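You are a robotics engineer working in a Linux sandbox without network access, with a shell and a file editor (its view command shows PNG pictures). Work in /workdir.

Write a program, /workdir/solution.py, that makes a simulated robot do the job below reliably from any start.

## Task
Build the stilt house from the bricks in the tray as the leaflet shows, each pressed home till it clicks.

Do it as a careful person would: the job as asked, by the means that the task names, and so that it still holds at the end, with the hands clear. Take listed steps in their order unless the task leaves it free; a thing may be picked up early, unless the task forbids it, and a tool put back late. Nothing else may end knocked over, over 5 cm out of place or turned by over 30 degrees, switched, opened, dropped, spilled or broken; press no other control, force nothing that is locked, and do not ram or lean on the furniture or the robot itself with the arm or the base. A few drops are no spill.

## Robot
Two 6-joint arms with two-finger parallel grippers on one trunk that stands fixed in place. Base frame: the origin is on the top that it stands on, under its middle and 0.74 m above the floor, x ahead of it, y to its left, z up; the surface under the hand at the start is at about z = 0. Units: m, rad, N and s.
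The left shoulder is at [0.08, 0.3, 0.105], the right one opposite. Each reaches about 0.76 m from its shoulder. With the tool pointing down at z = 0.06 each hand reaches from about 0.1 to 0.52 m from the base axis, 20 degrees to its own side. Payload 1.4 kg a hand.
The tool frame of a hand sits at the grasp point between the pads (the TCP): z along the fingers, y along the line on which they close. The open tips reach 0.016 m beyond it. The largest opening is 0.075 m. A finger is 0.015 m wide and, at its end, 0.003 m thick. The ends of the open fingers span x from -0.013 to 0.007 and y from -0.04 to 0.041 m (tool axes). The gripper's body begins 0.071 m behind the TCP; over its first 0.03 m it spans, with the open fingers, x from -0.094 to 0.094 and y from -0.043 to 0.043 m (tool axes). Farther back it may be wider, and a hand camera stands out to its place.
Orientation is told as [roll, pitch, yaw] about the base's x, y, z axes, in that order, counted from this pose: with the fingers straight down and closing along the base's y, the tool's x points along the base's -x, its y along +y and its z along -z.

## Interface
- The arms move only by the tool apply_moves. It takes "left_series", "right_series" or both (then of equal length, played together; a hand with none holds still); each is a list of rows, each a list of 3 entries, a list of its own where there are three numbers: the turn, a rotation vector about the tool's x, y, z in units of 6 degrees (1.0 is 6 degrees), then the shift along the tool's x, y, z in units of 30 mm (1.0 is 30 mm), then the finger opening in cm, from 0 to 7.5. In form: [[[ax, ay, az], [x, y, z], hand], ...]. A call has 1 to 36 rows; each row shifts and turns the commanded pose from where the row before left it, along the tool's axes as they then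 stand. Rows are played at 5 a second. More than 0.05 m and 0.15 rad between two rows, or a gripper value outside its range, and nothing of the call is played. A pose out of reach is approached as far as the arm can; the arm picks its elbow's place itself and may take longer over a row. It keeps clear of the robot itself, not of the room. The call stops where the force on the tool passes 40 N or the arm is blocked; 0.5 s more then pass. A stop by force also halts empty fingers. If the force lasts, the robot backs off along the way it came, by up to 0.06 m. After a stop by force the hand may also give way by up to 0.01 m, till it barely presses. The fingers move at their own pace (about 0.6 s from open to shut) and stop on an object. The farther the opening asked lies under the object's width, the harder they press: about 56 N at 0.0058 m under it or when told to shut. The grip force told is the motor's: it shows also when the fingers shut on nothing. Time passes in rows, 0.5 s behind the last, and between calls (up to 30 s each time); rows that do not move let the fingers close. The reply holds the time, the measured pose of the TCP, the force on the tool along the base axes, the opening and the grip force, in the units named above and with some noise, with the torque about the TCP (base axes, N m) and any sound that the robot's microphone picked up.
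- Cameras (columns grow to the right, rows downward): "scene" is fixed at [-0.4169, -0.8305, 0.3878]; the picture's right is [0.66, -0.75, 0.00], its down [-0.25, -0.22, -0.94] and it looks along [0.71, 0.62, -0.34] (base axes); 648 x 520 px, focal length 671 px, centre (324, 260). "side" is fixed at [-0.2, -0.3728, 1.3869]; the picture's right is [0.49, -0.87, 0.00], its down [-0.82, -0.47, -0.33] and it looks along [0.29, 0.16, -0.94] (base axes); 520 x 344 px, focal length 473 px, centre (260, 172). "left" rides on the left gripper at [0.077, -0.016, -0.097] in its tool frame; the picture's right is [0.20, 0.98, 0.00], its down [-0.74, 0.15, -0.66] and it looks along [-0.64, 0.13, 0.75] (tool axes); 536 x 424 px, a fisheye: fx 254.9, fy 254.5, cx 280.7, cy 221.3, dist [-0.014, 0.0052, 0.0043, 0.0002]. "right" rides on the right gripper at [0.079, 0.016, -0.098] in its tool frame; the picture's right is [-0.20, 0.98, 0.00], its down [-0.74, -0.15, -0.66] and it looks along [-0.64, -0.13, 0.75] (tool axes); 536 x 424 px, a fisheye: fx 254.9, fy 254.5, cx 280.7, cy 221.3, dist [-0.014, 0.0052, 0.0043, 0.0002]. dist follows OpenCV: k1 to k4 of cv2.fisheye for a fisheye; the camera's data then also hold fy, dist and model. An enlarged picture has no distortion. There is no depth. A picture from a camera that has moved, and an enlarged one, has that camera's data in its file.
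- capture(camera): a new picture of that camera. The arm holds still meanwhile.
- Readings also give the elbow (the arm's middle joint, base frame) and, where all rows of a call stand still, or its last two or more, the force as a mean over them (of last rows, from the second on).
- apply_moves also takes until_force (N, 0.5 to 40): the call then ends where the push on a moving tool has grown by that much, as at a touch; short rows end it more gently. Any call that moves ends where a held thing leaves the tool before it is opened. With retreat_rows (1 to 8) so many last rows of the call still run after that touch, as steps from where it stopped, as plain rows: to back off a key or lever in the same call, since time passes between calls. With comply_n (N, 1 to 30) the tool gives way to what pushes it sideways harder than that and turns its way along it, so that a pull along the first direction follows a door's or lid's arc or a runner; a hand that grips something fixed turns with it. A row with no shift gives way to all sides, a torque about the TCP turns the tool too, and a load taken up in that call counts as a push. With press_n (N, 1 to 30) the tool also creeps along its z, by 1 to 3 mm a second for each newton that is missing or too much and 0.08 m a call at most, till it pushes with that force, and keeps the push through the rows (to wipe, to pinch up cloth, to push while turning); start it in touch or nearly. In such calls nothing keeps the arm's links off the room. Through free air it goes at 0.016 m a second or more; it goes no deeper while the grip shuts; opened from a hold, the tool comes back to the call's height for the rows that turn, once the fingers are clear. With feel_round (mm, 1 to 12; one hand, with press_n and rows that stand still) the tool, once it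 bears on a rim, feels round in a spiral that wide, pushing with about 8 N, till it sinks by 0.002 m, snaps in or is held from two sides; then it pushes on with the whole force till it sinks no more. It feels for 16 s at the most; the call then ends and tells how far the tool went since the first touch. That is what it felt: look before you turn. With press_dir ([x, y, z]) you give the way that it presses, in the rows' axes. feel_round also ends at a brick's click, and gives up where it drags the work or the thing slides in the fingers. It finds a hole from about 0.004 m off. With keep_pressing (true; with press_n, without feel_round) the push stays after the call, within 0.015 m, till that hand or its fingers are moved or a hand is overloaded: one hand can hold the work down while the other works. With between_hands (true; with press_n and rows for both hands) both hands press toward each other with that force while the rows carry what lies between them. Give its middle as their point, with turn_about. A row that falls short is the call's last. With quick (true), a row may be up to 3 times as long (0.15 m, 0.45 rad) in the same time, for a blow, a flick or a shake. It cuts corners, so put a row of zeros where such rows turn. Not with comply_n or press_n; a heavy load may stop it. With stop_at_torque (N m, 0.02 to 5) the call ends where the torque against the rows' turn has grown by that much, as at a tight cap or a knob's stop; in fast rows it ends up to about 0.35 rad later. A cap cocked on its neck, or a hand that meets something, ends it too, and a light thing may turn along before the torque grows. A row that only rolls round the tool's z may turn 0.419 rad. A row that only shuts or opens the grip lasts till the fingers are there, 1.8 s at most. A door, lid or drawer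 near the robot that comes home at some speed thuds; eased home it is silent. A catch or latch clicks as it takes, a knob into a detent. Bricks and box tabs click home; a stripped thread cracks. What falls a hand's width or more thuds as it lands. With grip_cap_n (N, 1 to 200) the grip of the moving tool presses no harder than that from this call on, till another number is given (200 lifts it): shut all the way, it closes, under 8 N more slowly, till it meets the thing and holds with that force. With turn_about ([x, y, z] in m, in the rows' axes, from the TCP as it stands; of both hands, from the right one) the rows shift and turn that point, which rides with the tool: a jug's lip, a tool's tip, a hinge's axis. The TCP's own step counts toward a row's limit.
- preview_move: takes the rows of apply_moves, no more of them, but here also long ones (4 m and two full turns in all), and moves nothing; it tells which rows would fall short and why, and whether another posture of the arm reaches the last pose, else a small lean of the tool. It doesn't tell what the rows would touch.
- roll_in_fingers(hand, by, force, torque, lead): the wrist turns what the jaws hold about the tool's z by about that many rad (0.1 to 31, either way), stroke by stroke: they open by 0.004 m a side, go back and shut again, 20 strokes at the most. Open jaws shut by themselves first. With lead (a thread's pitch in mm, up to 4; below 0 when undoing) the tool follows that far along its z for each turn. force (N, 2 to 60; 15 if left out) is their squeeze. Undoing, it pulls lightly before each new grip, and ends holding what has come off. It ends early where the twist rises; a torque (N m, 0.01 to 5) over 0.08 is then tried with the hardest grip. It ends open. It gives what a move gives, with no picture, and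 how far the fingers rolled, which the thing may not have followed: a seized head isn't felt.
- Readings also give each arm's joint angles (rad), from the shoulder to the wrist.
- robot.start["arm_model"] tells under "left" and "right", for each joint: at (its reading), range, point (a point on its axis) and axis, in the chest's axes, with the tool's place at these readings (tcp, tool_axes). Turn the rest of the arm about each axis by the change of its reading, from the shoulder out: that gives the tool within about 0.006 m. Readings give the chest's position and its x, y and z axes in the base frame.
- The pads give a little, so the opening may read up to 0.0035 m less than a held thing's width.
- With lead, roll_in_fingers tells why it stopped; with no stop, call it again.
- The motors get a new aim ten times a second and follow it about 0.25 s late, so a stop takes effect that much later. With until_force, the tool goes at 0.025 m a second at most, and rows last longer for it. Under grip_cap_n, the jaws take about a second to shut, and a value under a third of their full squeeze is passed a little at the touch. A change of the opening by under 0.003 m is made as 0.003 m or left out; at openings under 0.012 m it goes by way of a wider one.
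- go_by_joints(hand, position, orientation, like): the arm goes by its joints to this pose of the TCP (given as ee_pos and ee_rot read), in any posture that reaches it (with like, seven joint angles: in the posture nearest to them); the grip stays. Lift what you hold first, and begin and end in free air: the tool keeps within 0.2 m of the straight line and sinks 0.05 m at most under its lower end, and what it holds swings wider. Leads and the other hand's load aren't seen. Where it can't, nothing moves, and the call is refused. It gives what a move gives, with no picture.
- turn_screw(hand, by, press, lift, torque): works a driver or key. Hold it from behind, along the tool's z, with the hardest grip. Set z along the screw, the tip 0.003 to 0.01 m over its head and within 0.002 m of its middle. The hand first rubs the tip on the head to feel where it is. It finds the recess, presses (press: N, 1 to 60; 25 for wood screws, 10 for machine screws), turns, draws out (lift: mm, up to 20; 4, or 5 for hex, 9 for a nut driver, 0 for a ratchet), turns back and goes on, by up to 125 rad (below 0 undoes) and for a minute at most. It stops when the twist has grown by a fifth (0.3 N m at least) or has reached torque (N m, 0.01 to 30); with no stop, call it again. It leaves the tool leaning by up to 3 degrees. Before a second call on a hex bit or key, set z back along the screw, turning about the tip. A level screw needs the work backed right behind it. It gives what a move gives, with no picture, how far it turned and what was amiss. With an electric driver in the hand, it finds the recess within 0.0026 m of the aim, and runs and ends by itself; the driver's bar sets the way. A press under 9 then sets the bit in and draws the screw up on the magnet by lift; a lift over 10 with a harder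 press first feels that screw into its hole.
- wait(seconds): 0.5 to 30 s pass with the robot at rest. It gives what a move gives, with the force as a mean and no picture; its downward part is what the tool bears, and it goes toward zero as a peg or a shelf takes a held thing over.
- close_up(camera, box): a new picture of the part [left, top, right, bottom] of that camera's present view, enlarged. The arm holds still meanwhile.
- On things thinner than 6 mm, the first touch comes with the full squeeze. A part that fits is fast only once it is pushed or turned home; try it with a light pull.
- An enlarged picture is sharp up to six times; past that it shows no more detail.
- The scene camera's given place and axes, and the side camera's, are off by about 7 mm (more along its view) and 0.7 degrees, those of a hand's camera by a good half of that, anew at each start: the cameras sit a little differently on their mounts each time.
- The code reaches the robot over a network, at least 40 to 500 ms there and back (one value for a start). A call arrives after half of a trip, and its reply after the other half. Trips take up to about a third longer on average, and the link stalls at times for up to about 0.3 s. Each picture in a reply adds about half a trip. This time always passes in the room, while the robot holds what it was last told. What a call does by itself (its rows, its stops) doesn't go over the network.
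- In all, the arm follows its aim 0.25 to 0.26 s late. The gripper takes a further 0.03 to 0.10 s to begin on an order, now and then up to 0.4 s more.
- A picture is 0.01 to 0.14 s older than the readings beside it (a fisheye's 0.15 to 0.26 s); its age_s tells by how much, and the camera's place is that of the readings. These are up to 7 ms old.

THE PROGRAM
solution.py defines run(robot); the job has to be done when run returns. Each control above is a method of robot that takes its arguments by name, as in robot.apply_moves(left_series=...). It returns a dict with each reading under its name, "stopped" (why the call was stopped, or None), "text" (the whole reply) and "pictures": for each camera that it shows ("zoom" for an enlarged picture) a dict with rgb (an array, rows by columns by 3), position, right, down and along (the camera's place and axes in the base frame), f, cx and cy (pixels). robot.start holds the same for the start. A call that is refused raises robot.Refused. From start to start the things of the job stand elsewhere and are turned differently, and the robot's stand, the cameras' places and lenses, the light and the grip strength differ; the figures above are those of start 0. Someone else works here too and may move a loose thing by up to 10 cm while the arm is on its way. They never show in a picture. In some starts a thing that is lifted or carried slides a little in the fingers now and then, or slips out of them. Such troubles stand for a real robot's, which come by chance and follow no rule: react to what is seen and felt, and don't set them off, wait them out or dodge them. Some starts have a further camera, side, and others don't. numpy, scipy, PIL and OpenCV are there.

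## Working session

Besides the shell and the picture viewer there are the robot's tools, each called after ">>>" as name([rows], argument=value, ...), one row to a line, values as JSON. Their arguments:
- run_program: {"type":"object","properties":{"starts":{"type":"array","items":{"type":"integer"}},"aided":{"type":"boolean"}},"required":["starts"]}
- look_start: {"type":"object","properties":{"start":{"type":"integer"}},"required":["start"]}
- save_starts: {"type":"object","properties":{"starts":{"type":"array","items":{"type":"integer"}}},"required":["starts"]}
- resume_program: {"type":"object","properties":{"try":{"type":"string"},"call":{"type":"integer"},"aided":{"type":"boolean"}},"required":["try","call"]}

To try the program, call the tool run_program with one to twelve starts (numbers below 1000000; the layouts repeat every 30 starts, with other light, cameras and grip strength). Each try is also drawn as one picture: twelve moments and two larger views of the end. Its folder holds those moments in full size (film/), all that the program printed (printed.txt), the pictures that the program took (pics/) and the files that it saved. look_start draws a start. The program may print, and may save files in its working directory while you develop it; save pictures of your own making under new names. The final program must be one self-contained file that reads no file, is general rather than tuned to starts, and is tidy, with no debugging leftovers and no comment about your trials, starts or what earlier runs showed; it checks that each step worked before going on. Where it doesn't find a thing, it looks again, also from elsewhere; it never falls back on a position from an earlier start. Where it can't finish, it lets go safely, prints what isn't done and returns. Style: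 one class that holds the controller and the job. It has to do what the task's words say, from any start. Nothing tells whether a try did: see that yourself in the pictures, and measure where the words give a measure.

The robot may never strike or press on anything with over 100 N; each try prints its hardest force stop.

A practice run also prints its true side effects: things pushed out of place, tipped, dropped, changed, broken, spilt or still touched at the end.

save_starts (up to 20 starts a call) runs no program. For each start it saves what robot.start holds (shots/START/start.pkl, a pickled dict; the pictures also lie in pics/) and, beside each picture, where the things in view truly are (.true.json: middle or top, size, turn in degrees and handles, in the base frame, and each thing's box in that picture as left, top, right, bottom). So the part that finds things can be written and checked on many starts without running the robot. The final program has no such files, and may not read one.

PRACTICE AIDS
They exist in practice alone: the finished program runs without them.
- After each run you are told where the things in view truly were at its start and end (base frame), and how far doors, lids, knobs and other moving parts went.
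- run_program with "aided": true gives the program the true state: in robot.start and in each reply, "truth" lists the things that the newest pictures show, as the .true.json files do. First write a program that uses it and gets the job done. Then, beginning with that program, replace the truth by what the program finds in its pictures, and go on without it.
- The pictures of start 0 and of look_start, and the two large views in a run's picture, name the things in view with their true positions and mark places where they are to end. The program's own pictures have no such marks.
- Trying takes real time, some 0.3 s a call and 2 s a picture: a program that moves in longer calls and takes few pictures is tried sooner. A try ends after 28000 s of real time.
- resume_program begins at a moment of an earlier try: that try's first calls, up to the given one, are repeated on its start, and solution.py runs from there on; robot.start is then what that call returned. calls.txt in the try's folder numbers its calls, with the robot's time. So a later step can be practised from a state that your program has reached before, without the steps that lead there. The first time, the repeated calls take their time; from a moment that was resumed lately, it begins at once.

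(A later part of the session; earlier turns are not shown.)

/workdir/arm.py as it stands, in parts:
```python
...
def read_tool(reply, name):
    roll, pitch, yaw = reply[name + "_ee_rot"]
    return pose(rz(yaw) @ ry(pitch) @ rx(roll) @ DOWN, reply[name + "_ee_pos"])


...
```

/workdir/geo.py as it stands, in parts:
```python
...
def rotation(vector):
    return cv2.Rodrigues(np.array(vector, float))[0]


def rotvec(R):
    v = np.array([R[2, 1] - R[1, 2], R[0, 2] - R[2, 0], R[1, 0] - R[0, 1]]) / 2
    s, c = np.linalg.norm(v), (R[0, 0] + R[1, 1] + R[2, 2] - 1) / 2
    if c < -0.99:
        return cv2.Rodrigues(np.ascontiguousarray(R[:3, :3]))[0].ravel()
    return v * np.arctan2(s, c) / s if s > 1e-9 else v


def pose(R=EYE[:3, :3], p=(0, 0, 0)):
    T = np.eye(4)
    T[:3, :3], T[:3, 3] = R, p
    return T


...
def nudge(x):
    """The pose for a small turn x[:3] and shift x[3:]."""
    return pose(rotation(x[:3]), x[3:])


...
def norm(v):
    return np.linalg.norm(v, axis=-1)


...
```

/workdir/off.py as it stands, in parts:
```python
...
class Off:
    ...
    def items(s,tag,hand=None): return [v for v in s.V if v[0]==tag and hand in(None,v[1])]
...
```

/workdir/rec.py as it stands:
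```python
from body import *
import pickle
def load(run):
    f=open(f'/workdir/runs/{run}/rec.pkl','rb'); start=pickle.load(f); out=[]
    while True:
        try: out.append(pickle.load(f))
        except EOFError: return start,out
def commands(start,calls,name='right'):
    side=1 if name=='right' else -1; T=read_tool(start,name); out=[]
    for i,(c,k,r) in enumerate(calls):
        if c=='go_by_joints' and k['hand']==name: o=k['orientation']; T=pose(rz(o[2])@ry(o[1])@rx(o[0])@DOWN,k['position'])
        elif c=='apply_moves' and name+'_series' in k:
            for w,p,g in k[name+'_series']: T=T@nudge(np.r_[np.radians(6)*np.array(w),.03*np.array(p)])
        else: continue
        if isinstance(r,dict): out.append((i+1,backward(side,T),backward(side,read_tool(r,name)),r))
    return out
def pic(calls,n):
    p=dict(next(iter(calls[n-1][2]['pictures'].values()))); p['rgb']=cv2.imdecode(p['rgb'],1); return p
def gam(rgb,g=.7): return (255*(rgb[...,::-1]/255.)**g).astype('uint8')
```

```bash
cd /workdir && sed -n 222,400p geo.py; cat devrun.py devlog.py dev.py ev.sh lv.py q.py ed.py
```

```text
def finger_edges(width):
    edges = []
    for side in (1, -1):
        outline = (FINGER_OUTLINE + (0, width / 2, 0)) * (1, side, 1)
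        outward = [(0, side, 0), (0, side, 0), (1, 0, 1), (0, -side, 0), (0, -side, 0)]
        for a, b, out in zip(outline, outline[1:], outward):
            p, t = line_points(a, b, 0.001)
            edges.append(np.c_[p, t, np.tile(out, (len(p), 1))])
    return np.vstack(edges)


def finger_solids(width, grow=0.001):
    """Convex pieces that hold the fingers and the gripper's body, in the tool frame."""
    pieces = [[(x, y, z) for x in (0.008, -0.096) for y in (-0.045, 0.045) for z in (-0.056, -0.2)]]
    for side in (1, -1):
        for pair in zip(FINGER_CUTS, FINGER_CUTS[1:]):
            pieces.append([(x, side * (width / 2 + y), z + grow) for z, front, back, thick in pair
                           for x in (front + grow, back - grow) for y in (-grow, thick + grow)])
    return [solid(corners) for corners in pieces]


def hand_points(side):
    """Points that stand for a hand: x, y, z in the tool frame, a radius, and the finger (1, -1 or 0) that carries each."""
    points = []
    for z in np.r_[np.arange(0.016, -0.015, -0.003), np.arange(-0.02, -0.063, -0.007)]:
        front, back, thick = (np.interp(-z, -FINGER_CUTS[:, 0], column) for column in FINGER_CUTS.T[1:])
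        xs = np.linspace(back, front, int((front - back) / (0.003 + 0.15 * (TIP - z))) + 2)
        points += [(x, finger * y, z, 0.04 * max(0, -z), finger) for x in xs for y in (0, thick) for finger in (1, -1)]
    points += [(x, y, -0.062, 0.01, 0) for x in np.linspace(-0.088, 0, 6) for y in np.linspace(-0.04, 0.04, 6)]
    points += [(x, y, -0.08, 0.016, 0) for x in (-0.08, -0.044, -0.008) for y in (-0.03, 0, 0.03)]
    points += [(0.081, 0.016 * side, -0.101, 0.023, 0), (0.05, 0.012 * side, -0.11, 0.012, 0), (0.025, 0.008 * side, -0.118, 0.012, 0)]
    return np.array(points + [(-0.044, 0, z, 0.045, 0) for z in (-0.115, -0.145, -0.175)])


def outline_points(shape):
    """Points with no radius on a shape's edges."""
    return np.pad(np.vstack([shape.corners, shape.edges[~shape.edges[:, 6:].any(1), :3][::4]]), ((0, 0), (0, 1)))


def moved_balls(T, balls):
    return np.c_[apply(T, balls[:, :3]), balls[:, 3]]


def clearance(balls, solids, enough=0.02):
    """How far balls (x, y, z, radius) stay from (shape, pose) solids, up to what is enough."""
    radii = balls[:, 3:]
    low, high, least = (balls[:, :3] - radii).min(0), (balls[:, :3] + radii).max(0), enough
    for shape, T in solids:
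        corners = apply(T, shape.corners)
        start, end = corners.min(0) - least, corners.max(0) + least
        if least < -0.001 or (start > high).any() or (end < low).any():
            continue
        near = balls[((balls[:, :3] + radii > start) & (balls[:, :3] - radii < end)).all(1)]
        if len(near):
            local = (near[:, :3] - T[:3, 3]) @ T[:3, :3]
            away = (local @ shape.planes[:, :3].T + shape.planes[:, 3]).max(1)
            if len(shape.studs):
                first, last = shape.studs[0], shape.studs[-1]
                stud = np.clip(first + np.round((local[:, :2] - first) / PITCH) * PITCH, first, last)
                above = np.abs(local[:, 2] - shape.height) - STUD_HEIGHT
                away = np.minimum(away, np.maximum(norm(local[:, :2] - stud) - STUD_RADIUS, above))
            least = min(least, (away - near[:, 3]).min())
    return least


def hidden(shape, T, points):
    """Which points a shape at T hides from an eye at the origin."""
    back = inverse(T)
    local, eye = apply(back, points), back[:3, 3]
    planes = shape.planes
    at_eye, at_point = planes[:, :3] @ eye + planes[:, 3] + 5e-5, local @ planes[:, :3].T + planes[:, 3] + 5e-5
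    out = ~((at_eye >= 0) & (at_point >= 0)).any(1)
    at_point = at_point[out]
    t = at_eye / (at_eye - at_point + 1e-12)
    out[out] = (np.where((at_eye > 0) & (at_point < 0), t, 0).max(1)
                < np.where((at_eye < 0) & (at_point > 0), t, 1).min(1))
    if len(shape.studs):
        ray = local - eye
        t = (np.array([shape.height, shape.height + STUD_HEIGHT - 5e-5]) - eye[2]) / (ray[:, 2:] + 1e-12)
        lo, hi = np.clip(t.min(1), 0, 1), np.clip(t.max(1), 0, 1)
        start, run = eye[:2] + lo[:, None] * ray[:, :2], (hi - lo)[:, None] * ray[:, :2]
        i = np.flatnonzero((hi > lo) & ~out & (np.abs(start) < shape.half + 0.01).all(1))
        to_stud, run = shape.studs[None] - start[i, None], run[i, None]
        s = np.clip((to_stud * run).sum(2) / ((run ** 2).sum(2) + 1e-14), 0, 1)
        out[i] = (norm(to_stud - s[..., None] * run) < STUD_RADIUS - 5e-5).any(1)
    return out


def moved_edges(T, edges):
    R = T[:3, :3].T
    return np.c_[apply(T, edges[:, :3]), edges[:, 3:6] @ R, edges[:, 6:] @ R]


# ---------------------------------------------------------------- pictures

def project(picture, points):
    """Pixels of points given in the camera's frame."""
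    x, y, z = np.moveaxis(np.asarray(points), -1, 0)
    if "dist" in picture:
        r = np.hypot(x, y) + 1e-12
        t = np.arctan2(r, z)
        scale = t * (1 + sum(k * t ** (2 * i + 2) for i, k in enumerate(picture["dist"]))) / r
    else:
        scale = 1 / np.maximum(z, 1e-6)
    return np.stack([picture["cx"] - 0.5 + picture["f"] * x * scale,
                     picture["cy"] - 0.5 + picture.get("fy", picture["f"]) * y * scale], -1)


def sample(image, pixels):
    pixels = pixels.astype(np.float32)
    return cv2.remap(image, pixels[..., 0], pixels[..., 1], cv2.INTER_LINEAR, borderMode=cv2.BORDER_REPLICATE)


def make_patch(view, centre, radius, scale):
    """The part of a view round a point, as if seen head-on at so many pixels a metre."""
    aim = apply(inverse(view.camera), centre)
    ahead = aim / norm(aim)
    right = np.cross((0, 1, 0), ahead)
    right /= norm(right)
    R = np.c_[right, np.cross(ahead, right), ahead]
    half, f = int(radius * scale), scale * norm(aim)
    grid = (np.arange(2 * half) + 0.5 - half) / f
    pixels = project(view.picture, np.stack(np.broadcast_arrays(grid[None], grid[:, None], 1.0), -1) @ R.T)
    source = view.picture["rgb"].astype(np.float32)
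    shrink = norm(pixels[half, half + 1] - pixels[half, half])
    source = cv2.GaussianBlur(source, (0, 0), max(0.6, 0.8 * shrink))
    valid = ((pixels > 1) & (pixels < np.array(source.shape[1::-1]) - 2)).all(-1)
    rgb = sample(source, pixels)
    valid = cv2.erode(valid.astype(np.uint8), np.ones((7, 7), np.uint8), borderValue=0)
    return NS(camera=view.camera @ pose(R), lens=dict(f=f, cx=half, cy=half), rgb=rgb, tones=tones_of(rgb), valid=valid,
              scale=scale, cache={})


def seen_edges(patch, edges, T, solids):
    """Those edge points of a model at T that lie in the patch and that no (shape, pose) hides."""
    back = inverse(patch.camera)
    points = apply(back @ T, edges[:, :3])
    pixels = np.clip(project(patch.lens, points), 0, len(patch.valid) - 1).astype(int)
    keep = np.flatnonzero((patch.valid[pixels[:, 1], pixels[:, 0]] > 0) & (points[:, 2] > 0.02))
    for shape, place in solids:
        keep = keep[~hidden(shape, back @ place, points[keep])]
    return edges[keep]


def edge_pixels(patch, edges, T):
    """Pixels of edge points, their normals (toward the brighter side) and whether that side is known."""
    e = moved_edges(inverse(patch.camera) @ T, edges)
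    pixels = project(patch.lens, e[:, :3])
    along = project(patch.lens, e[:, :3] + 1e-4 * e[:, 3:6]) - pixels
    normals = along[:, ::-1] * (-1, 1) / (norm(along)[:, None] + 1e-12)
    side = ((project(patch.lens, e[:, :3] + 1e-4 * e[:, 6:]) - pixels) * normals).sum(1)
    return pixels, normals * np.where(side < 0, -1, 1)[:, None], edges[:, 6:].any(1)


def saturate(contrast):
    return contrast / (contrast + 0.12)


def find_edges(patch, pixels, normals, signed, reach):
    """Offset and strength of the likeliest edge along each normal."""
    steps = np.arange(-reach - 2, reach + 3)
    line = pixels[:, None] + steps[:, None] * normals[:, None]
    across = normals[:, None, ::-1] * (1, -1)
    profile = sum(sample(patch.tones, line + k * across) for k in (-1.5, 0, 1.5)) / 3
    slope = profile[:, 2:] - profile[:, :-2]
    strength = np.where(signed[:, None], np.maximum(slope[..., 0], -0.25 * slope[..., 0]), norm(slope))
    inner = strength[:, 1:-1]
    score = ((inner >= strength[:, :-2]) & (inner > strength[:, 2:])) * saturate(inner)
    score = score * np.exp(-0.5 * (steps[2:-2] / (0.6 * reach)) ** 2)
    i, j = np.arange(len(pixels)), score.argmax(1)
    a, b, c = strength[i, j], strength[i, j + 1], strength[i, j + 2]
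    found = score[i, j] > 0
    return (steps[j + 2] + 0.5 * (a - c) / np.minimum(a - 2 * b + c, -1e-6)) * found, b * found


def refine(sights, T, prior, spread, reaches=(5, 4, 3, 2, 2)):
    """Fit a model's pose to the edges in one or more (patch, edge points).

import sys; sys.path.insert(0,'/workdir')
import os; os.environ['OMP_NUM_THREADS']=os.environ['OPENBLAS_NUM_THREADS']='1'
from job import *; import dev, devlog, traceback, glob, pickle
cv2.setNumThreads(1)
def state_for(start):
    c=[]
    for f in glob.glob('/workdir/runs/*/log.txt'):
        for l in open(f):
            w=l.split()
            if len(w)==5 and w[3]=='STEP' and abs(float(w[1])-start['clock'])<3:
                p=f[:-7]+'state_%s.pkl'%w[0]
                if os.path.exists(p):
                    q=pickle.load(open(p,'rb'))['right'].q
                    c.append((round(float(norm(q-np.delete(start['right_joint angles'],2))),2),p))
    return min(c)[1]
def job(c): c.go_on()
def run(robot):
    r=dev.Rec(robot); devlog.H.update(file=dev.LOG,robot=r,draw=dev.overlay)
    try:
        if robot.start['clock']>5:
            p=state_for(robot.start); log('RESUME',p)
            c=Builder.__new__(Builder); c.robot=r; job(devlog.restore(c,p))
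        else: Builder(r).build()
    except BaseException: log(traceback.format_exc())
    log('END')
"""development-only logging; build.py drops every line that holds log( or overlay("""
import time, pickle
H = dict(file=None, robot=None, draw=None)
def log(*a):
    if H['file']:
        r = H['robot']
        if a[0] == 'STEP':
            pickle.dump({k: v for k, v in a[2].__dict__.items() if k != 'robot'}, open('state_%d.pkl' % r.n, 'wb')); a = a[:2]
        print('%4d %4.0f %3.0f' % (r.n, r.clock, time.process_time()), *a, file=H['file'], flush=True)
def overlay(name, *fits):
    if H['draw']: H['draw']('%04d_%s' % (H['robot'].n, name), *fits)
def restore(c, path):
    import geo
    c.__dict__.update(pickle.load(open(path, 'rb')))
    c.__dict__.setdefault('clicks', 0); c.__dict__.setdefault('clicked', False); c.__dict__.setdefault('last_way', None); c.__dict__.setdefault('doubt', 0)
    c.__dict__.setdefault('random', geo.np.random.default_rng(0))
    import see
    c.built = [(geo.SHAPES[k], T) for k, (s, T) in zip(['green'] + [k for k, _ in see.HOUSE], c.built)]
    for p in c.parts: p.shape = geo.SHAPES[p.kind]
    return c
"""development-only helpers: logging, recording, overlays"""
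import time,pickle,os,traceback
from dbg import *
np.set_printoptions(precision=2,suppress=True,linewidth=220)
LOG=open('log.txt','w')
def log(*a): print(*a,file=LOG,flush=True)
class Rec:
    def __init__(s,robot):
        s._r=robot; s.start=robot.start; s.Refused=robot.Refused; s.n=0; s.f=open('rec.pkl','wb'); s.truth={}; s.clock=0
        pickle.dump(robot.start,s.f)
    def __getattr__(s,name):
        def f(**k):
            s.n+=1
            try: r=getattr(s._r,name)(**k)
            except s.Refused as e:
                log('REFUSED',name,e); pickle.dump((name,k,str(e)),s.f); raise
            c=dict(r)
            if 'pictures' in r: c['pictures']={a:dict(p,rgb=cv2.imencode('.png',p['rgb'])[1]) for a,p in r['pictures'].items()}
            pickle.dump((name,k,c),s.f); s.f.flush(); s.last=r; s.clock=r.get('clock',s.clock)
            return r
        return f
def overlay(name,*fits):
    ims=[cv2.resize(dots(show(f.patch,2),f.patch,f.edges,f.T,merits=f.merits),(500,500),interpolation=cv2.INTER_AREA) for f in fits if f.count]
    if ims: cv2.imwrite(name+'.jpg',np.hstack(ims))
#!/bin/bash
# ev.sh run [n] : plan/trouble/set events
grep "PLAN\|TROUBLE\|SET\|Traceback\|Error" runs/$1/log.txt | sed 's/array//g; s/np.float64//g; s/ None//g; s/[][(),'"'"']//g; s/\.[0-9][0-9] / /g; s/PLAN [a-z]* //' | awk '{$2="";$3="";print}' | tr -s ' ' | cut -c1-90 | head -${2:-200}
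"""lv.py run [a b]: per insertion, the sequence of landings (level) and pushes, compactly"""
import sys,re
a,b=(int(x) for x in sys.argv[2:4]) if len(sys.argv)>2 else (0,99999)
out=''; prev=''; last=''
for l in open(f'/workdir/runs/{sys.argv[1]}/log.txt'):
    w=l.split()
    if len(w)<4 or not w[0].isdigit() or not a<=int(w[0])<=b: continue
    G=[[float(x) for x in re.findall(r'-?[\d.]+',g)] for g in re.findall(r'\[([-\d., ]+)\]',l)]
    if w[3]=='PLAN':
        if out: print(out[:int(sys.argv[4]) if len(sys.argv)>4 else 420])
        out='%s %s %s:'%(w[0],w[4],'direct' in l and l.split('lean')[1].strip(" ')\n"))
    elif w[3]=='measure':
        L=float(l.split('level')[1].split()[0]); F=l.split('level')[1].split()[1]
        if L>15: out+=' |'
        elif prev=='push' : out+='=%.1f'%L
        elif prev!='rehearse': out+=' (%.1f,%.1f %.0f)%.1f%s'%(G[0][3],G[0][4],G[0][2],L,F.lower())
    elif w[3]=='push':
        if w[4]!='0' and not (prev=='push' and w[4]==last) and not (prev=='measure' and w[4]==last) : out+=' P'+w[4]
        elif w[4]!='0': out+='~'
        if w[5]!='None': out+='*'+w[5][0]
        last=w[4]
    elif w[3] in('SET','TROUBLE'): out+=' '+' '.join(w[3:8])
    prev=w[3]
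print(out[:420])
"""q.py run a b : readings of calls a..b"""
from rec import *; import sys
start,calls=load(sys.argv[1]); arm=sys.argv[4] if len(sys.argv)>4 else 'right'
for n in range(int(sys.argv[2]),int(sys.argv[3])+1):
    c,k,r=calls[n-1]
    if not isinstance(r,dict): print(n,c,r); continue
    if arm+'_ee_pos' not in r: continue
    rows=k.get(arm+'_series',[])
    print(n,c[:5],len(rows),'%.1f'%rows[-1][2] if rows else '','t%.1f'%r['clock'],(np.array(r[arm+'_ee_pos'])*1e3).round(1),'F',r[arm+'_ft_force'],'w%.1f'%(r[arm+'_width']*1e3),r[arm+'_grasp_force'],r.get('heard',''),r['stopped'] or '',[(a,r[a]) for a in r if 'reach' in a] or '')
def edit(name,*pairs):
    s=open(name).read()
    for a,b in pairs:
        if isinstance(a,tuple):
            i=s.index(a[0]); j=s.index(a[1],i) if a[1] else len(s); s=s[:i]+b+s[j:]
        else:
            assert s.count(a)==1,(name,a,s.count(a)); s=s.replace(a,b)
    open(name,'w').write(s)
```

```bash
cd /workdir && ls runs | tail -8; for r in 027_start145 027_start142; do echo == $r; python3 lv.py $r 0 1500 330; done
```

```text
023_start111
024_start106
025_start110
026_start106
027_start142
027_start145
027_start147
027_start148
== 027_start145
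118 brown 0: | (-1.1,2.5 -1)0.0f9 (-0.5,-0.6 1)-0.0f10 (-0.4,-1.5 1)0.0f10 (-0.0,-0.5 -1)-0.1f10 P6 P12=0.0 | (-0.9,1.3 -6)0.1f9 (0.2,0.4 -1)-1.1f7 P6 P12*c SET brown 1 0.3
155 brown 0: | (3.1,-0.3 -1)-0.5f9 (-0.7,1.2 1)0.2f10 (0.2,-0.2 -1)-1.0f6 P6 P12=-3.9 P18=-3.8~*c SET brown 1 0.1
187 brown 0: | (-0.3,-3.0 1)-0.5f8 (-0.1,-0.5 -1)-1.1f7 P6 P12*c SET brown 1 0.4
211 brown 14: | (-0.6,2.4 -4)-1.1f9 (1.0,0.6 -2)-0.2f10 (-1.1,0.1 6)0.0f10 (-0.6,-0.5 2)-0.2f9 (1.5,-0.6 -1)0.1f10 (-0.6,-1.3 2)-0.1f10 (0.3,-0.9 -4)-0.1f7 (-0.2,-0.9 -1)-0.1f10 | (-2.0,2.0 -2)0.2f9 (-0.2,-1.0 -2)-0.1f9 (1.7,-0.0 -5)0.1f11 (0.0,0.3 -1)-1.2f7 P6 P12*c SET brown 1 -0.3
258 beige 0: | (0.6,1.2 -2)-0.3f8 (-0.1,-0.0 -6)-1.0f8 P6 P12=-1.8 P18=-4.2 P24=-4.2~*c SET beige 1 0.3
288 beige 0: | (1.4,-0.1 -1)0.1f10 (-0.4,-2.0 -6)1.6f13 (0.1,-0.2 -6)-1.0f9 P6 P12=-1.2 P18*c SET beige 1 0.2
317 white False:
333 white 0: | (-1.4,0.8 -1)0.2f9 (-1.8,-0.3 -0)-0.2f10 (-1.2,-1.1 4)-0.1f10 (1.4,0.8 -3)-0.1f10 (-0.3,0.1 -2)-1.1f7 P6 P12*c SET white 1 0.2
365 white False:
399 white 0: | (2.2,-0.3 1)2.1f12 (1.3,-0.1 0)2.0f12 (2.1,0.4 -2)2.0f14 (0.8,0.2 0)1.9f13 (-0.4,0.4 -4)1.7f13 (-0.2,0.4 -4)1.7f14 (-1.2,-0.6 1)1.4f14 P6 P12=1.0 | (2.0,2.1 -6)-0.3f12 | (1.6,1.7 -7)-0.3f11 (-0.1,0.7 -2)-0.3f12 (-0.7,0.1 -0)-1.9f9 P6 P12=-4.2 P18=-4.3~~*c SET white 1 0.1
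455 yellow 14: | (-1.0,4.2 -4)-1.3f10 P6 P12=-1.4 P18=-1.5~~~~ P24=-1.4~~~~ P29=-1.5~~~~ P33 | (-0.3,2.2 0)0.7f9 (-1.4,1.8 2)0.3f12 (-0.2,1.3 3)0.2f11 (-0.4,-0.4 1)-1.2f8 P6 P12*c SET yellow 1 0.3
510 yellow 0: TROUBLE the yellow part isn't
520 yellow 14: | (0.7,-0.2 2)-2.0f10 P6 P12=-2.1 P18=-2.6~~~~ P24=-2.9~~~~ P29=-3.1~~~~ P33 (-0.9,-0.5 2)-1.2f-1 | (-1.5,-0.1 -0)-2.0f8 P6 P12=-2.1 P18=-2.5~~~~ P24=-2.8~~~~ P29=-2.9~~~~ P33 | (-1.2,-0.3 -8)-1.8f8 P6 P12=-2.3 P18=-2.6~~~~ P24=-2.9~~~~ P29=-2.9~~~~ P33 | (-1.6,-0.1 -2)-2.2f9 P6 P12=-2.3 P18=-2.4~~~~ P24=-2.9~~~~ 
1107 yellow 14: | (1.5,0.4 -3)-0.3f8 (1.8,0.4 5)-0.2f8 (1.0,1.0 3)0.1f10 (0.7,0.6 -2)-0.0f10 (-0.5,0.8 1)-0.5f8 (-0.6,0.7 10)-1.1f11 P6 P12*c SET yellow 1 -0.3
1140 red 0: | (0.6,1.7 1)-0.3f10 (-0.7,-0.6 3)0.0f9 (0.7,0.4 1)-0.2f7 (-0.5,-0.4 -4)0.1f8 (1.2,0.3 -7)-0.2f9 (0.3,1.1 -1)0.0f8 (-0.8,-0.1 -1)0.1f8 (-0.3,0.4 -4)0.1f8 P6 P12=0.1 | (0.8,1.1 -3)-0.1f8 (-0.5,-0.1 2)0.0f7 P6 P12=0.1 | (1.0,1.0 -6)0.0f9 (-0.9,-0.2 -1)0.1f8 (-0.7,-0.3 -8)0.1f9 (0.3,0.5 0)-0.3f9 P6 P12=-1.4 P18*c SET re
1204 red 0: | (0.2,-0.1 -0)-1.4f10 P6 P12=-1.8 P18*c SET red 1 -0.4
1232 black 0: | (2.0,-2.6 -1)-0.9f9 (-0.6,-1.0 -4)-0.2f9 (1.0,0.6 -2)0.0f10 (1.0,-0.4 1)-1.0f10 P6 P12=-1.2 P18*c SET black 1 -0.8
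1265 grey False:
1283 grey 27: | (0.1,-3.2 -6)0.1f7 (1.3,-0.6 -5)0.0f8 (0.2,-0.1 4)-1.3f8 P6*c SET grey 1 0.7
1310 blue 0: TROUBLE the fingers don't get
1328 blue 14: | (-11.3,3.0 -8)-1.4f3 P6 P12=-1.8 P18=-1.9~~~~ P24=-1.5~~~~ P29=-1.2~~~~ P33 | (-4.4,2.9 -9)-1.7f4 P6 P12=-2.1 P18=-2.4~~~~ P24=-1.3~~~~ P29=-0.9~~~~ P33 | (-6.0,3.6 -14)-1.9f1 P6 P12=-2.7 P18=-2.6~~~~ P24=-2.0~~~~ P29=-1.5~~~~ P33 | (-4.1,2.5 -15)-2.0f3 P6 P12=-2.4 P18=-2.5~~~~ P24=-1.9~~~~ P29 | (-3.2,1.8 -9)-2.0f4 P6 P12=-2.2 P18=-2.5~~~~ P24=-1.6~~~~ P29 | (-3.1,1.9 -7)-2.2f5 P6 P12=-2.6 P18=-2.7~~
== 027_start142
118 brown 0: | (0.9,1.9 -2)-1.6f10 P6 P12=-1.5 P18=-1.5~~~~ P24=-1.5~~~~ P29=-1.4~~~~ P33 | (1.4,0.4 3)-1.7f7 P6 P12=-1.6 P18=-1.6~~~~ P24=-1.5~~~~ P29=-1.4~~~~ P33 | (1.7,0.5 3)-1.7f8 P6 P12=-1.7 P18=-1.7~~~~ P24=-1.6~~~~ P29=-1.5~~~~ P33 | (1.1,-0.0 5)-1.7f7 P6 P12=-1.6 P18=-1.7~~~~ P24=-1.6~~~~ P29=-1.5~~~~ P33 | (1.5,0.7 6)-
767 brown 0: | (-1.3,-1.4 -1)-1.6f8 P6 P12=-1.5 P18=-1.5~~~~ P24=-1.4~~~~ P29=-1.4~~~~ P33 | (-1.6,-1.3 -1)-1.6f9 P6 P12=-1.6 P18=-1.6~~~~ P24=-1.5~~~~ P29 | (-1.5,-0.3 2)-1.7f8 P6 P12=-1.6 P18=-1.6~~~~ P24=-1.5~~~~ P29=-1.5~~~~ P33 | (-2.0,-0.3 3)-1.7f8 P6 P12=-1.6 P18=-1.6~~~~ P24=-1.5~~~~ P29=-1.5~~~~ P33 | (-2.0,0.5 4)-1.8f8
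929 brown 0: | (2.9,-0.5 -4)-1.4f8 P6 P12=-1.4 P18=-1.4~~~~ P24=-1.4~~~~ P29=-1.4~~~~ P33 | (0.1,-2.3 4)-1.7f6 P6 P12=-1.7 P18=-1.6~~~~ P24=-1.6~~~~ P29=-1.5~~~~ P33 | (-0.3,-2.1 4)-1.7f8 P6 P12=-1.6 P18=-1.6~~~~ P24=-1.5~~~~ P29=-1.5~~~~ P33 | (0.7,-2.2 2)-1.6f7 P6 P12=-1.6 P18=-1.6~~~~ P24=-1.5~~~~ P29=-1.5~~~~ P33 | (0.4,-1.9
1473 brown 0: TROUBLE the fingers don't get
1491 brown 0: TROUBLE the fingers don't get
```

```bash
cd /workdir && for r in 027_start147 027_start148; do echo == $r; python3 lv.py $r 0 1100 330; done; cat t38.py t39.py
```

```text
== 027_start147
119 brown 0: | (0.6,-0.3 3)-1.8f9 P6 P12=-2.0 P18=-2.0~~~~ P24=-2.1~~~~ P29=-2.3~~~~ P33 | (-2.1,1.8 -9)-1.4f7 P6 P12=-1.6 P18=-1.6~~~~ P24=-1.8~~~~ P29=-1.9~~~~ P33 | (-1.3,1.4 -11)-1.7f7 P6 P12=-1.9 P18=-1.9~~~~ P24=-2.0~~~~ P29=-2.2~~~~ P33 | (-1.1,2.3 -10)-1.6f7 P6 P12=-1.8 P18=-1.8~~~~ P24=-1.9~~~~ P29=-2.2~~~~ P33 | (-1.6,
567 brown 0: | (-2.2,0.5 -4)-0.7f10 (0.3,0.9 -2)0.1f8 (-0.4,-0.0 -4)-1.3f9 P6*c SET brown 1 -0.1
594 brown 0: | (0.9,0.1 -2)-1.5f8 P6 P12=-1.4 P18=-1.4~~~~ P24=-1.5~~~~ P29=-1.5~~~~ P33 | (-0.5,1.7 -7)-1.4f8 P6 P12=-1.4 P18=-1.4~~~~ P24=-1.5~~~~ P29=-1.5~~~~ P33 | (-0.3,0.9 -6)-1.4f6 P6 P12=-1.4 P18=-1.4~~~~ P24=-1.4~~~~ P29=-1.5~~~~ P33 | (0.1,1.7 -5)-1.4f8 P6 P12=-1.4 P18=-1.4~~~~ P24=-1.4~~~~ P29=-1.4~~~~ P33 | (-0.5,1.3
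743 brown False:
760 brown 14: | (-1.4,1.4 -8)0.5f12 (-0.2,0.5 0)-0.2f12 P6*c SET brown 1 1.1
783 beige 0: | (1.6,1.1 5)0.0f11 (0.0,0.1 -5)-1.0f11 P6 P12=-1.4 P18=-4.3 P24=-4.9~~*c SET beige 1 0.5
817 beige False:
834 beige 0: TROUBLE the beige part isn't
856 beige 0: | (-0.5,-1.6 4)0.0f10 (-0.2,-0.0 -7)-0.9f10 P6 P12=-1.2 P18=-3.5 P24*c SET beige 1 0.1
885 white 0: (-5.1,-2.2 -7)14.7f-2 (-1.4,0.5 -3)0.0f4 (0.1,-0.1 -4)-1.1f4 P6 P12*c SET white 1 0.4
914 white 0: TROUBLE the right arm was
932 white 0: TROUBLE the right arm was TROUBLE it found no way
950 white 0: TROUBLE the right arm was TROUBLE it found no way
968 white 14: TROUBLE the right arm was TROUBLE it found no way
986 white 0: TROUBLE the right arm was
1003 white 14: TROUBLE the right arm was TROUBLE it found no way
1022 white False:
1038 white 14: TROUBLE the fingers don't get
1057 white 14: TROUBLE the fingers don't get
1075 white 14: TROUBLE the white part has
== 027_start148
117 brown 0: | (-1.0,0.2 2)-0.9f9 P6 P12=-1.0 P18=-1.0~~~~ P24=-1.4~~~~ P29=-1.7~~~~ P33 | (-0.4,0.1 -2)-0.9f7 P6 P12*c SET brown 1 -0.3
165 brown 14: | (1.3,1.4 -2)-0.4f11 (-1.0,1.0 -5)-0.1f10 (-0.3,-0.8 2)-0.1f8 (-0.2,0.0 -1)-1.2f8 P6 P12*c SET brown 1 -0.3
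194 brown 0: | (-1.2,-0.9 -5)-1.0f10 (-1.5,1.4 -0)-0.0f8 (1.1,0.1 1)0.1f10 (-0.4,-1.6 -2)0.1f9 (-0.3,-0.1 1)-1.3f8 P6 P12*c SET brown 1 0.8
224 brown False:
240 brown 0: | (-2.0,0.3 -0)0.5f9 (-0.8,0.8 3)0.0f9 (1.1,-0.5 1)-0.2f9 (-0.2,-0.0 -1)-1.0f7 P6 P12*c SET brown 1 0.5
268 beige 0: | (2.0,0.1 2)2.8f11 (-1.0,-0.7 2)2.7f13 (0.8,0.9 1)2.8f14 (0.3,-0.1 -2)1.7f14 (0.3,-0.1 -3)1.6f14 (0.3,-0.1 -3)1.6f13 (0.3,-0.1 -3)1.5f13 P6 P12=1.3 TROUBLE the house isn't where TROUBLE the right arm was
331 beige False:
348 beige 0: | TROUBLE the house isn't where
377 beige 0: | TROUBLE the house isn't where
408 beige 0: | TROUBLE the house isn't where
436 beige 14: TROUBLE the house isn't where
460 beige 0: | (-2.8,-3.4 5)5.9f14 | TROUBLE the house isn't where
493 beige 0: | (-3.2,-2.6 8)5.8f14 | (-2.1,-3.6 -0)5.3f14 TROUBLE the house isn't where
529 beige 14: TROUBLE the house isn't where
552 beige 0: | TROUBLE the house isn't where
578 beige 0: | TROUBLE the house isn't where
608 beige 14: TROUBLE the house isn't where
632 beige False:
from rec import *; import sys
np.set_printoptions(precision=1,suppress=True,linewidth=200)
start,calls=load(sys.argv[1]); out=[]
for n,c,q,r in commands(start,calls):
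    if c is None or q is None: continue
    if calls[n-1][0]=='go_by_joints': print(n,'resync')
    if np.abs(r['right_ft_force']).max()<4: out.append(np.r_[n,(c-q)*1e3,(forward(1,c)-forward(1,q))[:3,3]*1e3])
out=np.array(out)
for a in range(0,int(out[-1,0]),int(sys.argv[2])):
    m=out[(out[:,0]>=a)&(out[:,0]<a+int(sys.argv[2]))]
    if len(m): print(a,len(m),np.median(m[:,1:],0))
print(calls[1481][1]['right_series'][:2]); print(calls[1481][2]['text'][:900])
from rec import *; import sys
np.set_printoptions(precision=0,suppress=True,linewidth=200)
start,calls=load(sys.argv[1]); a,b=map(int,sys.argv[2:4])
for n,c,q,r in commands(start,calls):
    if a<=n<=b and np.abs(r['right_ft_force']).max()<9: print(n,len(calls[n-1][1].get('right_series',[])),(c-q)*1e3,(forward(1,c)-forward(1,q))[:3,3]*1e3,'room %.2f own %.3f'%(joint_room(c),own_room(1,c)),np.array(r['right_ee_pos'])*1e3,[k for k in r if k not in K] if (K:=set(calls[4][2])) else '')
```

```bash
cd /workdir && cat rec.py; python3 t38.py 027_start145 100 2>&1 | head -30; python3 t38.py 027_start142 100 2>&1 | head -24; python3 t38.py 019_start106 100 2>&1 | head -12
```

```text
from body import *
import pickle
def load(run):
    f=open(f'/workdir/runs/{run}/rec.pkl','rb'); start=pickle.load(f); out=[]
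    while True:
        try: out.append(pickle.load(f))
        except EOFError: return start,out
def commands(start,calls,name='right'):
    side=1 if name=='right' else -1; T=read_tool(start,name); out=[]
    for i,(c,k,r) in enumerate(calls):
        if c=='go_by_joints' and k['hand']==name: o=k['orientation']; T=pose(rz(o[2])@ry(o[1])@rx(o[0])@DOWN,k['position'])
        elif c=='apply_moves' and name+'_series' in k:
            for w,p,g in k[name+'_series']: T=T@nudge(np.r_[np.radians(6)*np.array(w),.03*np.array(p)])
        else: continue
        if isinstance(r,dict): out.append((i+1,backward(side,T),backward(side,read_tool(r,name)),r))
    return out
def pic(calls,n):
    p=dict(next(iter(calls[n-1][2]['pictures'].values()))); p['rgb']=cv2.imdecode(p['rgb'],1); return p
def gam(rgb,g=.7): return (255*(rgb[...,::-1]/255.)**g).astype('uint8')
1 resync
0 20 [ -3.9   1.5 -11.4   6.3  -5.2  -8.3   0.7  -0.6   1. ]
100 36 [  0.3   9.9  10.7 -10.2  -0.6   0.2  -1.1   1.1  -3.9]
200 30 [  0.8   7.4   7.4 -13.7   1.1   3.5   0.8  -0.2  -4.7]
300 21 [ -6.9  -7.9  15.1 -18.5  -2.2  -5.3  -0.   -1.3  -1.1]
400 25 [  2.9   1.5  17.3 -17.9   8.9   0.3  -0.3  -1.4  -5.5]
500 17 [  4.3  -4.3  20.7 -22.2  10.4  11.3   0.2  -0.5  -1.1]
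600 8 [-1.3  1.4  4.8 -4.6  1.2 -1.   0.  -0.6 -1.5]
700 6 [-3.8 -4.1  7.8 -4.1  1.5 -2.4 -0.7 -1.2 -1.2]
800 7 [ 1.2 -0.8  6.7 -4.2  0.7  4.3 -0.5  0.1 -1.2]
900 9 [ 0.4  2.2  3.5  0.2  0.8 -0.4 -0.9 -0.4 -1.1]
1000 11 [-3.   2.8  4.1 -1.3  0.2  2.2 -1.   0.1 -1.7]
1100 29 [-0.1 -4.5  6.4 -4.4  1.9  6.6 -1.1  0.2 -1.6]
1200 36 [ 2.6 -5.4 13.1 -4.7 -8.   3.7 -1.7  2.4 -1.8]
1300 25 [  7.3   2.5 -16.5   6.   -1.1  14.2  -0.1   2.6  -3.6]
1400 11 [ 10.4 -26.6   2.9  13.3  -4.2   5.4   0.    3.2   4.9]
1500 8 [  4.3 -32.5 -21.5  34.7  -4.    7.9  -0.    2.6  14.8]
1600 4 [  1.9 -39.8 -29.2  45.4  -5.5   0.4  -1.3   2.   17.5]
1700 6 [  1.3 -42.5 -30.1  49.3  -5.2   0.2  -2.1   2.1  18.3]
1800 16 [  1.8 -30.6 -21.6  46.7  -4.5   0.9  -3.6   3.5  15.5]
1900 19 [  2.5 -32.4   5.3  38.5  -7.1  -4.6  -7.4   5.4   6. ]
2000 33 [  5.6 -38.5 -14.6  55.9   1.4   2.9  -6.2   5.5  14.4]
2100 48 [  3.  -48.   -6.2  58.8  -1.2  -2.1  -7.7   6.8  13.5]
2200 2 [ -1.2 -44.9 -31.   69.3   7.7  -3.3  -7.2   6.3  19.2]
[[[-0.04760196522185647, -0.04112710834948341, 0.028350280569766004], [-0.09345310987323349, 0.11923699070798266, 0.013265936124285185], 0.0], [[-0.04696808860565002, -0.04178593043317956, 0.02864105040711037], [-0.09455618951200914, 0.11854081722182941, 0.014895639921793057], 0.0]]
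clock: 1954.2
left_ee_pos: [0.1737, 0.4594, 0.1505]
left_ee_rot: [0.0, -0.005, 0.977]
left_ft_force: [-0.2, -0.3, -1.0]
left_torque: [0.01, 0.0, 0.02]
1 resync
916 resync
0 20 [  1.6  12.2 -11.8   7.9  -6.1  -7.    1.4  -0.3   0.7]
100 16 [ 3.5  8.1 -1.  -8.1  2.4 -2.6  0.3  0.3 -0.2]
200 8 [-2.7 -6.4 -8.9  3.6  0.1 -2.8  1.8  0.5  3.3]
300 8 [-6.6 -7.8 -5.2  2.8 -1.8 -3.9  1.7 -0.5  3.3]
400 8 [-12.1 -10.3  -4.4   1.2  -5.   -8.8   2.3  -0.8   3.1]
500 6 [-18.7 -11.2  -5.8   3.1  -6.8 -14.7   3.4  -2.2   3.6]
600 8 [-24.3  -9.9  -7.1   4.4 -11.1 -19.3   4.2  -2.5   3.9]
700 23 [-27.1   8.4   1.4  -2.8  -9.2 -21.    3.7  -5.7  -1.6]
800 8 [-33.2  -8.7  -6.8   4.4 -15.8 -30.7   5.7  -3.5   3.6]
900 23 [-0.4  8.   9.1 -9.4 -1.2  1.1 -0.9  0.4 -1.2]
1000 8 [-6.6 -8.  -5.6  1.3 -1.7 -7.   2.3  0.2  3.1]
1100 8 [-10.1 -12.3  -1.5  -2.2  -3.2 -11.9   2.7  -0.9   2.4]
1200 8 [-17.2  -3.9   7.5 -10.8  -7.2 -18.1   3.2  -2.2  -0.9]
1300 9 [-27.   -6.3   8.9 -10.9 -13.8 -32.4   4.   -4.4  -1.3]
1400 26 [-22.6  12.8   3.8 -27.6 -13.3 -23.4   4.2  -4.  -10.2]
1500 48 [-16.4  43.5  -0.3 -25.5 -15.7 -16.7   3.4  -4.5 -11.5]
1600 42 [ -8.8  56.7 -19.3 -12.5 -12.1 -10.5   4.3  -4.9 -15.8]
1700 11 [-10.8  53.1 -14.3 -23.7  -6.2  -5.3   5.5  -4.3 -11.5]
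[[[-0.3437422036729305, -0.3108253712737555, -0.11108931657372947], [0.006679747197894474, -0.017011859523300792, -0.7664057443255444], 4.5600000000000005], [[-0.14855460478375832, 0.3570747209273532, -0.12433887951580117], [-0.03918458810156696, -0.11969831059565525, 0.005884052970517769], 4.5600000000000005]]
clock: 1924.7
left_ee_pos: [0.1632, 0.4661, 0.1556]
left_ee_rot: [0.08, -0.021, 1.005]
1 resync
0 20 [ 2.6  6.8 -6.9 -3.7 -4.4  1.9 -0.2 -0.   0.4]
100 38 [  3.5 -12.5  -9.1   5.9   8.8   7.7   0.9   0.2   2.7]
200 41 [  3.4 -16.9  -6.8   5.9   6.    6.2   0.9  -0.7   7.3]
300 35 [ -0.2 -22.5  -9.7  12.9  13.1   7.    0.7  -1.5   8.1]
400 40 [-11.3 -25.1  -0.3  15.7  -6.4 -13.6  -0.2  -3.2   8.2]
500 39 [-11.7 -30.9 -10.6  19.7  -8.1 -15.8   0.1  -2.3  10. ]
600 26 [-11.9 -34.  -10.9  24.   -7.1 -15.7  -1.1  -2.6  10.8]
700 35 [ -5.4 -33.3   6.8   5.5  -3.9  -7.9  -2.5  -3.1  10. ]
800 41 [ -2.7 -22.8   4.6   6.4   0.7  -5.5  -3.9  -2.9   5.6]
900 28 [ -0.5 -20.3   4.5  12.2   9.9   2.2  -4.1  -3.3   5. ]
1000 34 [ -9.5 -37.4   3.2  22.3  -1.  -12.8  -4.5  -3.1  10.2]
```

```bash
cd /workdir && python3 q.py 027_start147 914 950 | cut -c1-330
```

```text
915 apply 20 7.5 t1322.0 [ 60.8 143.9  77.4] F [1.5, 6.0, 1.3] w75.0 0.1   
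919 apply 3 7.5 t1324.7 [ 64.5 142.1  72.2] F [0.8, 6.5, 1.0] w75.0 0.0   
921 apply 10 7.5 t1327.8 [ 64.3 142.5  65.4] F [0.9, -0.7, 1.9] w75.0 0.1   
922 apply 10 7.5 t1330.4 [ 65.9 143.1  71.8] F [0.2, -1.2, 1.2] w75.0 0.0   
923 apply 10 7.5 t1333.1 [ 65.7 144.5  74.1] F [0.3, -0.3, 1.9] w75.0 0.0   
924 apply 12 7.5 t1335.5 [ 65.9 143.   74.1] F [0.8, -1.8, 1.1] w75.0 0.0   [('right hand out of reach, approached as far as the arm can', "row 8 (row 8: the arm would meet the robot's body; short by 0.005 m and 0.0 rad)")]
925 go_by 0  t1336.4 [ 66.2 143.   74.5] F [0.1, 0.1, -0.6] w75.0 0.1   
926 apply 13 7.5 t1339.7 [ 363.9 -104.7  138.3] F [3.4, 3.7, 2.9] w75.0 0.1   
929 apply 13 0.0 t1344.6 [ 76.4 136.8  93.4] F [0.0, -3.6, 0.1] w0.0 44.9   
931 apply 12 0.0 t1348.2 [ 50. 156.  91.] F [0.0, -8.4, -2.7] w0.0 44.6   
933 apply 7 7.5 t1350.7 [ 61.  145.7  78.5] F [-1.0, 6.3, 0.9] w75.0 0.0   
936 apply 4 7.5 t1352.9 [ 61.7 145.5  71.8] F [-0.8, 6.6, 1.4] w75.0 0.1   
938 apply 10 7.5 t1356.0 [ 61.9 146.4  66.3] F [-0.6, 6.8, 0.5] w75.0 0.0   
939 apply 10 7.5 t1358.7 [ 61.4 146.8  66.3] F [0.6, 7.1, 1.3] w75.0 0.1   
940 apply 10 7.5 t1361.4 [ 61.2 146.2  66.3] F [0.1, 7.0, 1.3] w75.0 0.0   
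941 apply 12 7.5 t1363.9 [ 61.3 145.8  63. ] F [0.1, 6.7, 0.8] w75.0 0.1   [('right hand out of reach, approached as far as the arm can', "row 9 (row 9: the arm would meet the robot's body; short by 0.02 m and 0.035 rad)")]
942 go_by_joints it found no way there; nothing moved
943 apply 4 7.5 t1365.6 [ 61.8 139.7  77.3] F [1.0, -3.3, -2.3] w75.0 0.0   
944 apply 23 7.5 t1370.9 [ 361.8 -107.4  145.8] F [3.2, 3.4, 2.4] w75.0 0.2   
947 apply 13 0.0 t1376.0 [ 66.4 133.3  99.6] F [0.2, -4.9, -2.1] w0.0 41.4   
949 apply 12 0.0 t1379.5 [ 42.7 156.2 102.3] F [1.5, -8.3, -2.8] w0.0 40.9   
```

```bash
cd /workdir && cat > t40.py <<'E'
from rec import *; import sys
np.set_printoptions(precision=1,suppress=True,linewidth=200)
def run(start,calls,f):
    T=read_tool(start,'right'); out=[]
    for i,(c,k,r) in enumerate(calls):
        if not isinstance(r,dict): continue
        if c=='go_by_joints' and k['hand']=='right': o=k['orientation']; T=pose(rz(o[2])@ry(o[1])@rx(o[0])@DOWN,k['position'])
        elif c=='apply_moves' and 'right_series' in k:
            for w,p,g in k['right_series']: T=f(T,np.array(w),np.array(p))
            if np.abs(r['right_ft_force']).max()<4: out.append(np.r_[i,gap(read_tool(r,'right'),T)*1e3])
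    return np.array(out)
N=lambda w,p: nudge(np.r_[np.radians(6)*w,.03*p])
H={'plain':lambda T,w,p:T@N(w,p),
 'r2':lambda T,w,p:T@N(w.round(2),p.round(2)),'r3':lambda T,w,p:T@N(w.round(3),p.round(3)),
 'rad4':lambda T,w,p:T@nudge(np.r_[np.radians(6)*w,.03*p].round(4)),
 'rad5':lambda T,w,p:T@nudge(np.r_[np.radians(6)*w,.03*p].round(5)),
 }
for name in sys.argv[1:]:
    start,calls=load(name)
    for h,f in H.items():
        o=run(start,calls,f); print(name,h,[np.median(o[(o[:,0]>a)&(o[:,0]<a+150),1:],0) for a in (650,1500) if a<o[-1,0]])
E
python3 t40.py 027_start142 019_start106 027_start145
```

```text
027_start142 plain [array([-11. , -15.4,   4. ,   2.9,  -4.4,   1.5]), array([-10.5,   5.3,  -3.3,  -1. ,  -4.9,  11.8])]
027_start142 r2 [array([109.7, -14.3,  15.3,  14.3,  13.8,  13.2]), array([  43.2, -110.6,   22.6,    5.6,   10. ,   -0.8])]
027_start142 r3 [array([-12.2, -16.7,   5.8,   1.8,  -4.2,   2.5]), array([-13.1,   1.3,  -7.5,  -3.2,  -4.2,  12.8])]
027_start142 rad4 [array([-16. , -13.8,   4.4,   1.4,   0.1,   2.9]), array([-10.2,   6.5,  -1.3,   0.4,  -0.3,   8.4])]
027_start142 rad5 [array([-10.9, -15.2,   4.3,   2.9,  -4.4,   1.6]), array([-10.5,   5.3,  -3.4,  -1.1,  -4.9,  11.8])]
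019_start106 plain [array([ -8.3,   3.5,  -3.1,  -1.2,  -2.5, -10.9]), array([17.8,  4.3, -4. , -1.7,  2.7, -7.3])]
019_start106 r2 [array([ 7.3, 24. ,  1.8, -7.7, -5.5, -5.8]), array([-23. , -11.5,  40.4,  21.6,   2. ,   4.3])]
019_start106 r3 [array([ -9.5,   3.6,   1.1,  -0.4,  -1.9, -10.7]), array([20.9,  3.3,  1.4, -3.2,  1.3, -7. ])]
019_start106 rad4 [array([-8.3,  3.2, -5.8,  0.1,  0.9, -5.2]), array([ 17.3,   4.5, -11.9,   1. ,  -2.9,  -1.1])]
019_start106 rad5 [array([ -8.4,   3.7,  -3. ,  -1.1,  -2.2, -10.8]), array([17.3,  5.1, -4.1, -1.7,  2.4, -7.4])]
027_start145 plain [array([1.6, 0.6, 0.3, 0.8, 0.3, 1.4]), array([-21.5,   0.7,  10.3,  -2.1,  -0.8, -14.9])]
027_start145 r2 [array([-18.8, -41.9, -16.2,  -4.6, -10.6,   3.7]), array([-24.5,  87.9,  -0.8,   5.4,  21.3,  -3.7])]
027_start145 r3 [array([ 4.1,  1.2, -0.9,  1. ,  0.6,  1.3]), array([-26. ,  -4.6,   7.8,  -1.2,  -0.6, -14.7])]
027_start145 rad4 [array([ 1.7, -1.4,  2.4, -0.8, -1.9,  0.1]), array([-21.2,   3.6,  10.5,  -2.7,   4. ,  -7.8])]
027_start145 rad5 [array([1.5, 0.3, 0.5, 1. , 0.4, 1.5]), array([-21.4,   1.2,  10.3,  -2.5,  -1. , -14.8])]
```

```bash
cd /workdir && cat > t40.py <<'E'
from rec import *; import sys
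np.set_printoptions(precision=1,suppress=True,linewidth=200)
def run(start,calls,f,g=lambda T:T):
    T=read_tool(start,'right'); out=[]
    for i,(c,k,r) in enumerate(calls):
        if not isinstance(r,dict): continue
        if c=='go_by_joints' and k['hand']=='right': o=k['orientation']; T=pose(rz(o[2])@ry(o[1])@rx(o[0])@DOWN,k['position'])
        elif c=='apply_moves' and 'right_series' in k:
            for w,p,_ in k['right_series']: T=f(T,np.radians(6)*np.array(w),.03*np.array(p))
            T=g(T)
            if np.abs(r['right_ft_force']).max()<4:
                M=read_tool(r,'right'); out.append(np.r_[i,rotvec(T[:3,:3]@M[:3,:3].T)*1e3,(T-M)[:3,3]*1e3])
    return np.array(out)
N=lambda w,p: nudge(np.r_[w,p])
def basep(T,w,p,k,kw=9):
    return pose(rotation((T[:3,:3]@w).round(kw))@T[:3,:3],T[:3,3]+(T[:3,:3]@p).round(k))
def absr(T,k): return pose(T[:3,:3],T[:3,3].round(k))
def half(T,w,p,a): return pose(T[:3,:3]@rotation(w),T[:3,3]+T[:3,:3]@rotation(w*a)@p)
H={'plain':(lambda T,w,p:T@N(w,p),),
 'p4':(lambda T,w,p:T@N(w,p.round(4)),),
 'base4':(lambda T,w,p:basep(T,w,p,4),),
 'abs4':(lambda T,w,p:absr(T@N(w,p),4),),
 'abs4call':(lambda T,w,p:T@N(w,p),lambda T:absr(T,4)),
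 'w3':(lambda T,w,p:T@N(w.round(3),p),),
 'half.002':(lambda T,w,p:half(T,w,p,.01),),
 'half-.002':(lambda T,w,p:half(T,w,p,-.01),),
 'dead':(lambda T,w,p:T@N(w*(norm(w)>1e-3),p*(norm(p)>1e-4)),),
 'dead5':(lambda T,w,p:T@N(w*(norm(w)>2e-3),p*(norm(p)>5e-4)),),
 }
R=[load(n) for n in sys.argv[1:]]
for h,f in H.items():
    s=[]
    for start,calls in R:
        o=run(start,calls,*f); m=np.array([np.median(o[(o[:,0]>a)&(o[:,0]<a+150),1:],0) for a in range(0,int(o[-1,0])-50,150)])
        s.append(np.sqrt((m**2).mean(0)))
    print('%-10s'%h,*s)
E
python3 t40.py 027_start142 019_start106 027_start145
```

```text
plain      [13.5  8.3  3.1  3.4  2.8  6. ] [ 8.1 12.2  2.7  3.7  2.3  6.7] [ 3.2 10.8  3.4  3.   2.9  8.5]
p4         [13.5  8.3  3.1  0.9  0.9  4.4] [ 8.1 12.2  2.7  1.5  0.3  4.5] [ 3.2 10.8  3.4  1.7  0.6  4. ]
base4      [13.5  8.3  3.1  6.1  3.9  9. ] [ 8.1 12.2  2.7  5.5  1.   7.7] [ 3.2 10.8  3.4  2.4  4.2  6.1]
abs4       [13.5  8.3  3.1  6.1  3.9  9. ] [ 8.1 12.2  2.7  5.5  1.   7.7] [ 3.2 10.8  3.4  2.4  4.2  6.1]
abs4call   [13.5  8.3  3.1  4.   3.5  5.5] [ 8.1 12.2  2.7  3.8  2.4  6.7] [ 3.2 10.8  3.4  3.   2.7  7.3]
w3         [16.6 34.5 15.4  2.5  3.6  6. ] [14.8 18.2 16.8  2.   1.3  5.7] [34.8 21.1 18.   3.4  4.3  8.7]
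half.002   [13.5  8.3  3.1  1.7  3.1  5.9] [ 8.1 12.2  2.7 14.5  2.2  7.2] [ 3.2 10.8  3.4 12.7  4.7 10. ]
half-.002  [13.5  8.3  3.1  7.2  2.6  6.2] [ 8.1 12.2  2.7  7.7  2.7  6.2] [ 3.2 10.8  3.4  8.3  1.5  7.2]
dead       [10.1  9.   3.1  3.4  2.9  5.6] [ 7.5 11.3  2.5  4.   2.4  6.7] [ 4.2 14.9  6.5  2.8  2.7  8.2]
dead5      [10.   9.   3.2  3.3  2.9  5.8] [26.1 14.9  2.5  4.1  1.8  6.1] [ 7.9 30.4 12.9  2.2  1.9  7.6]
```

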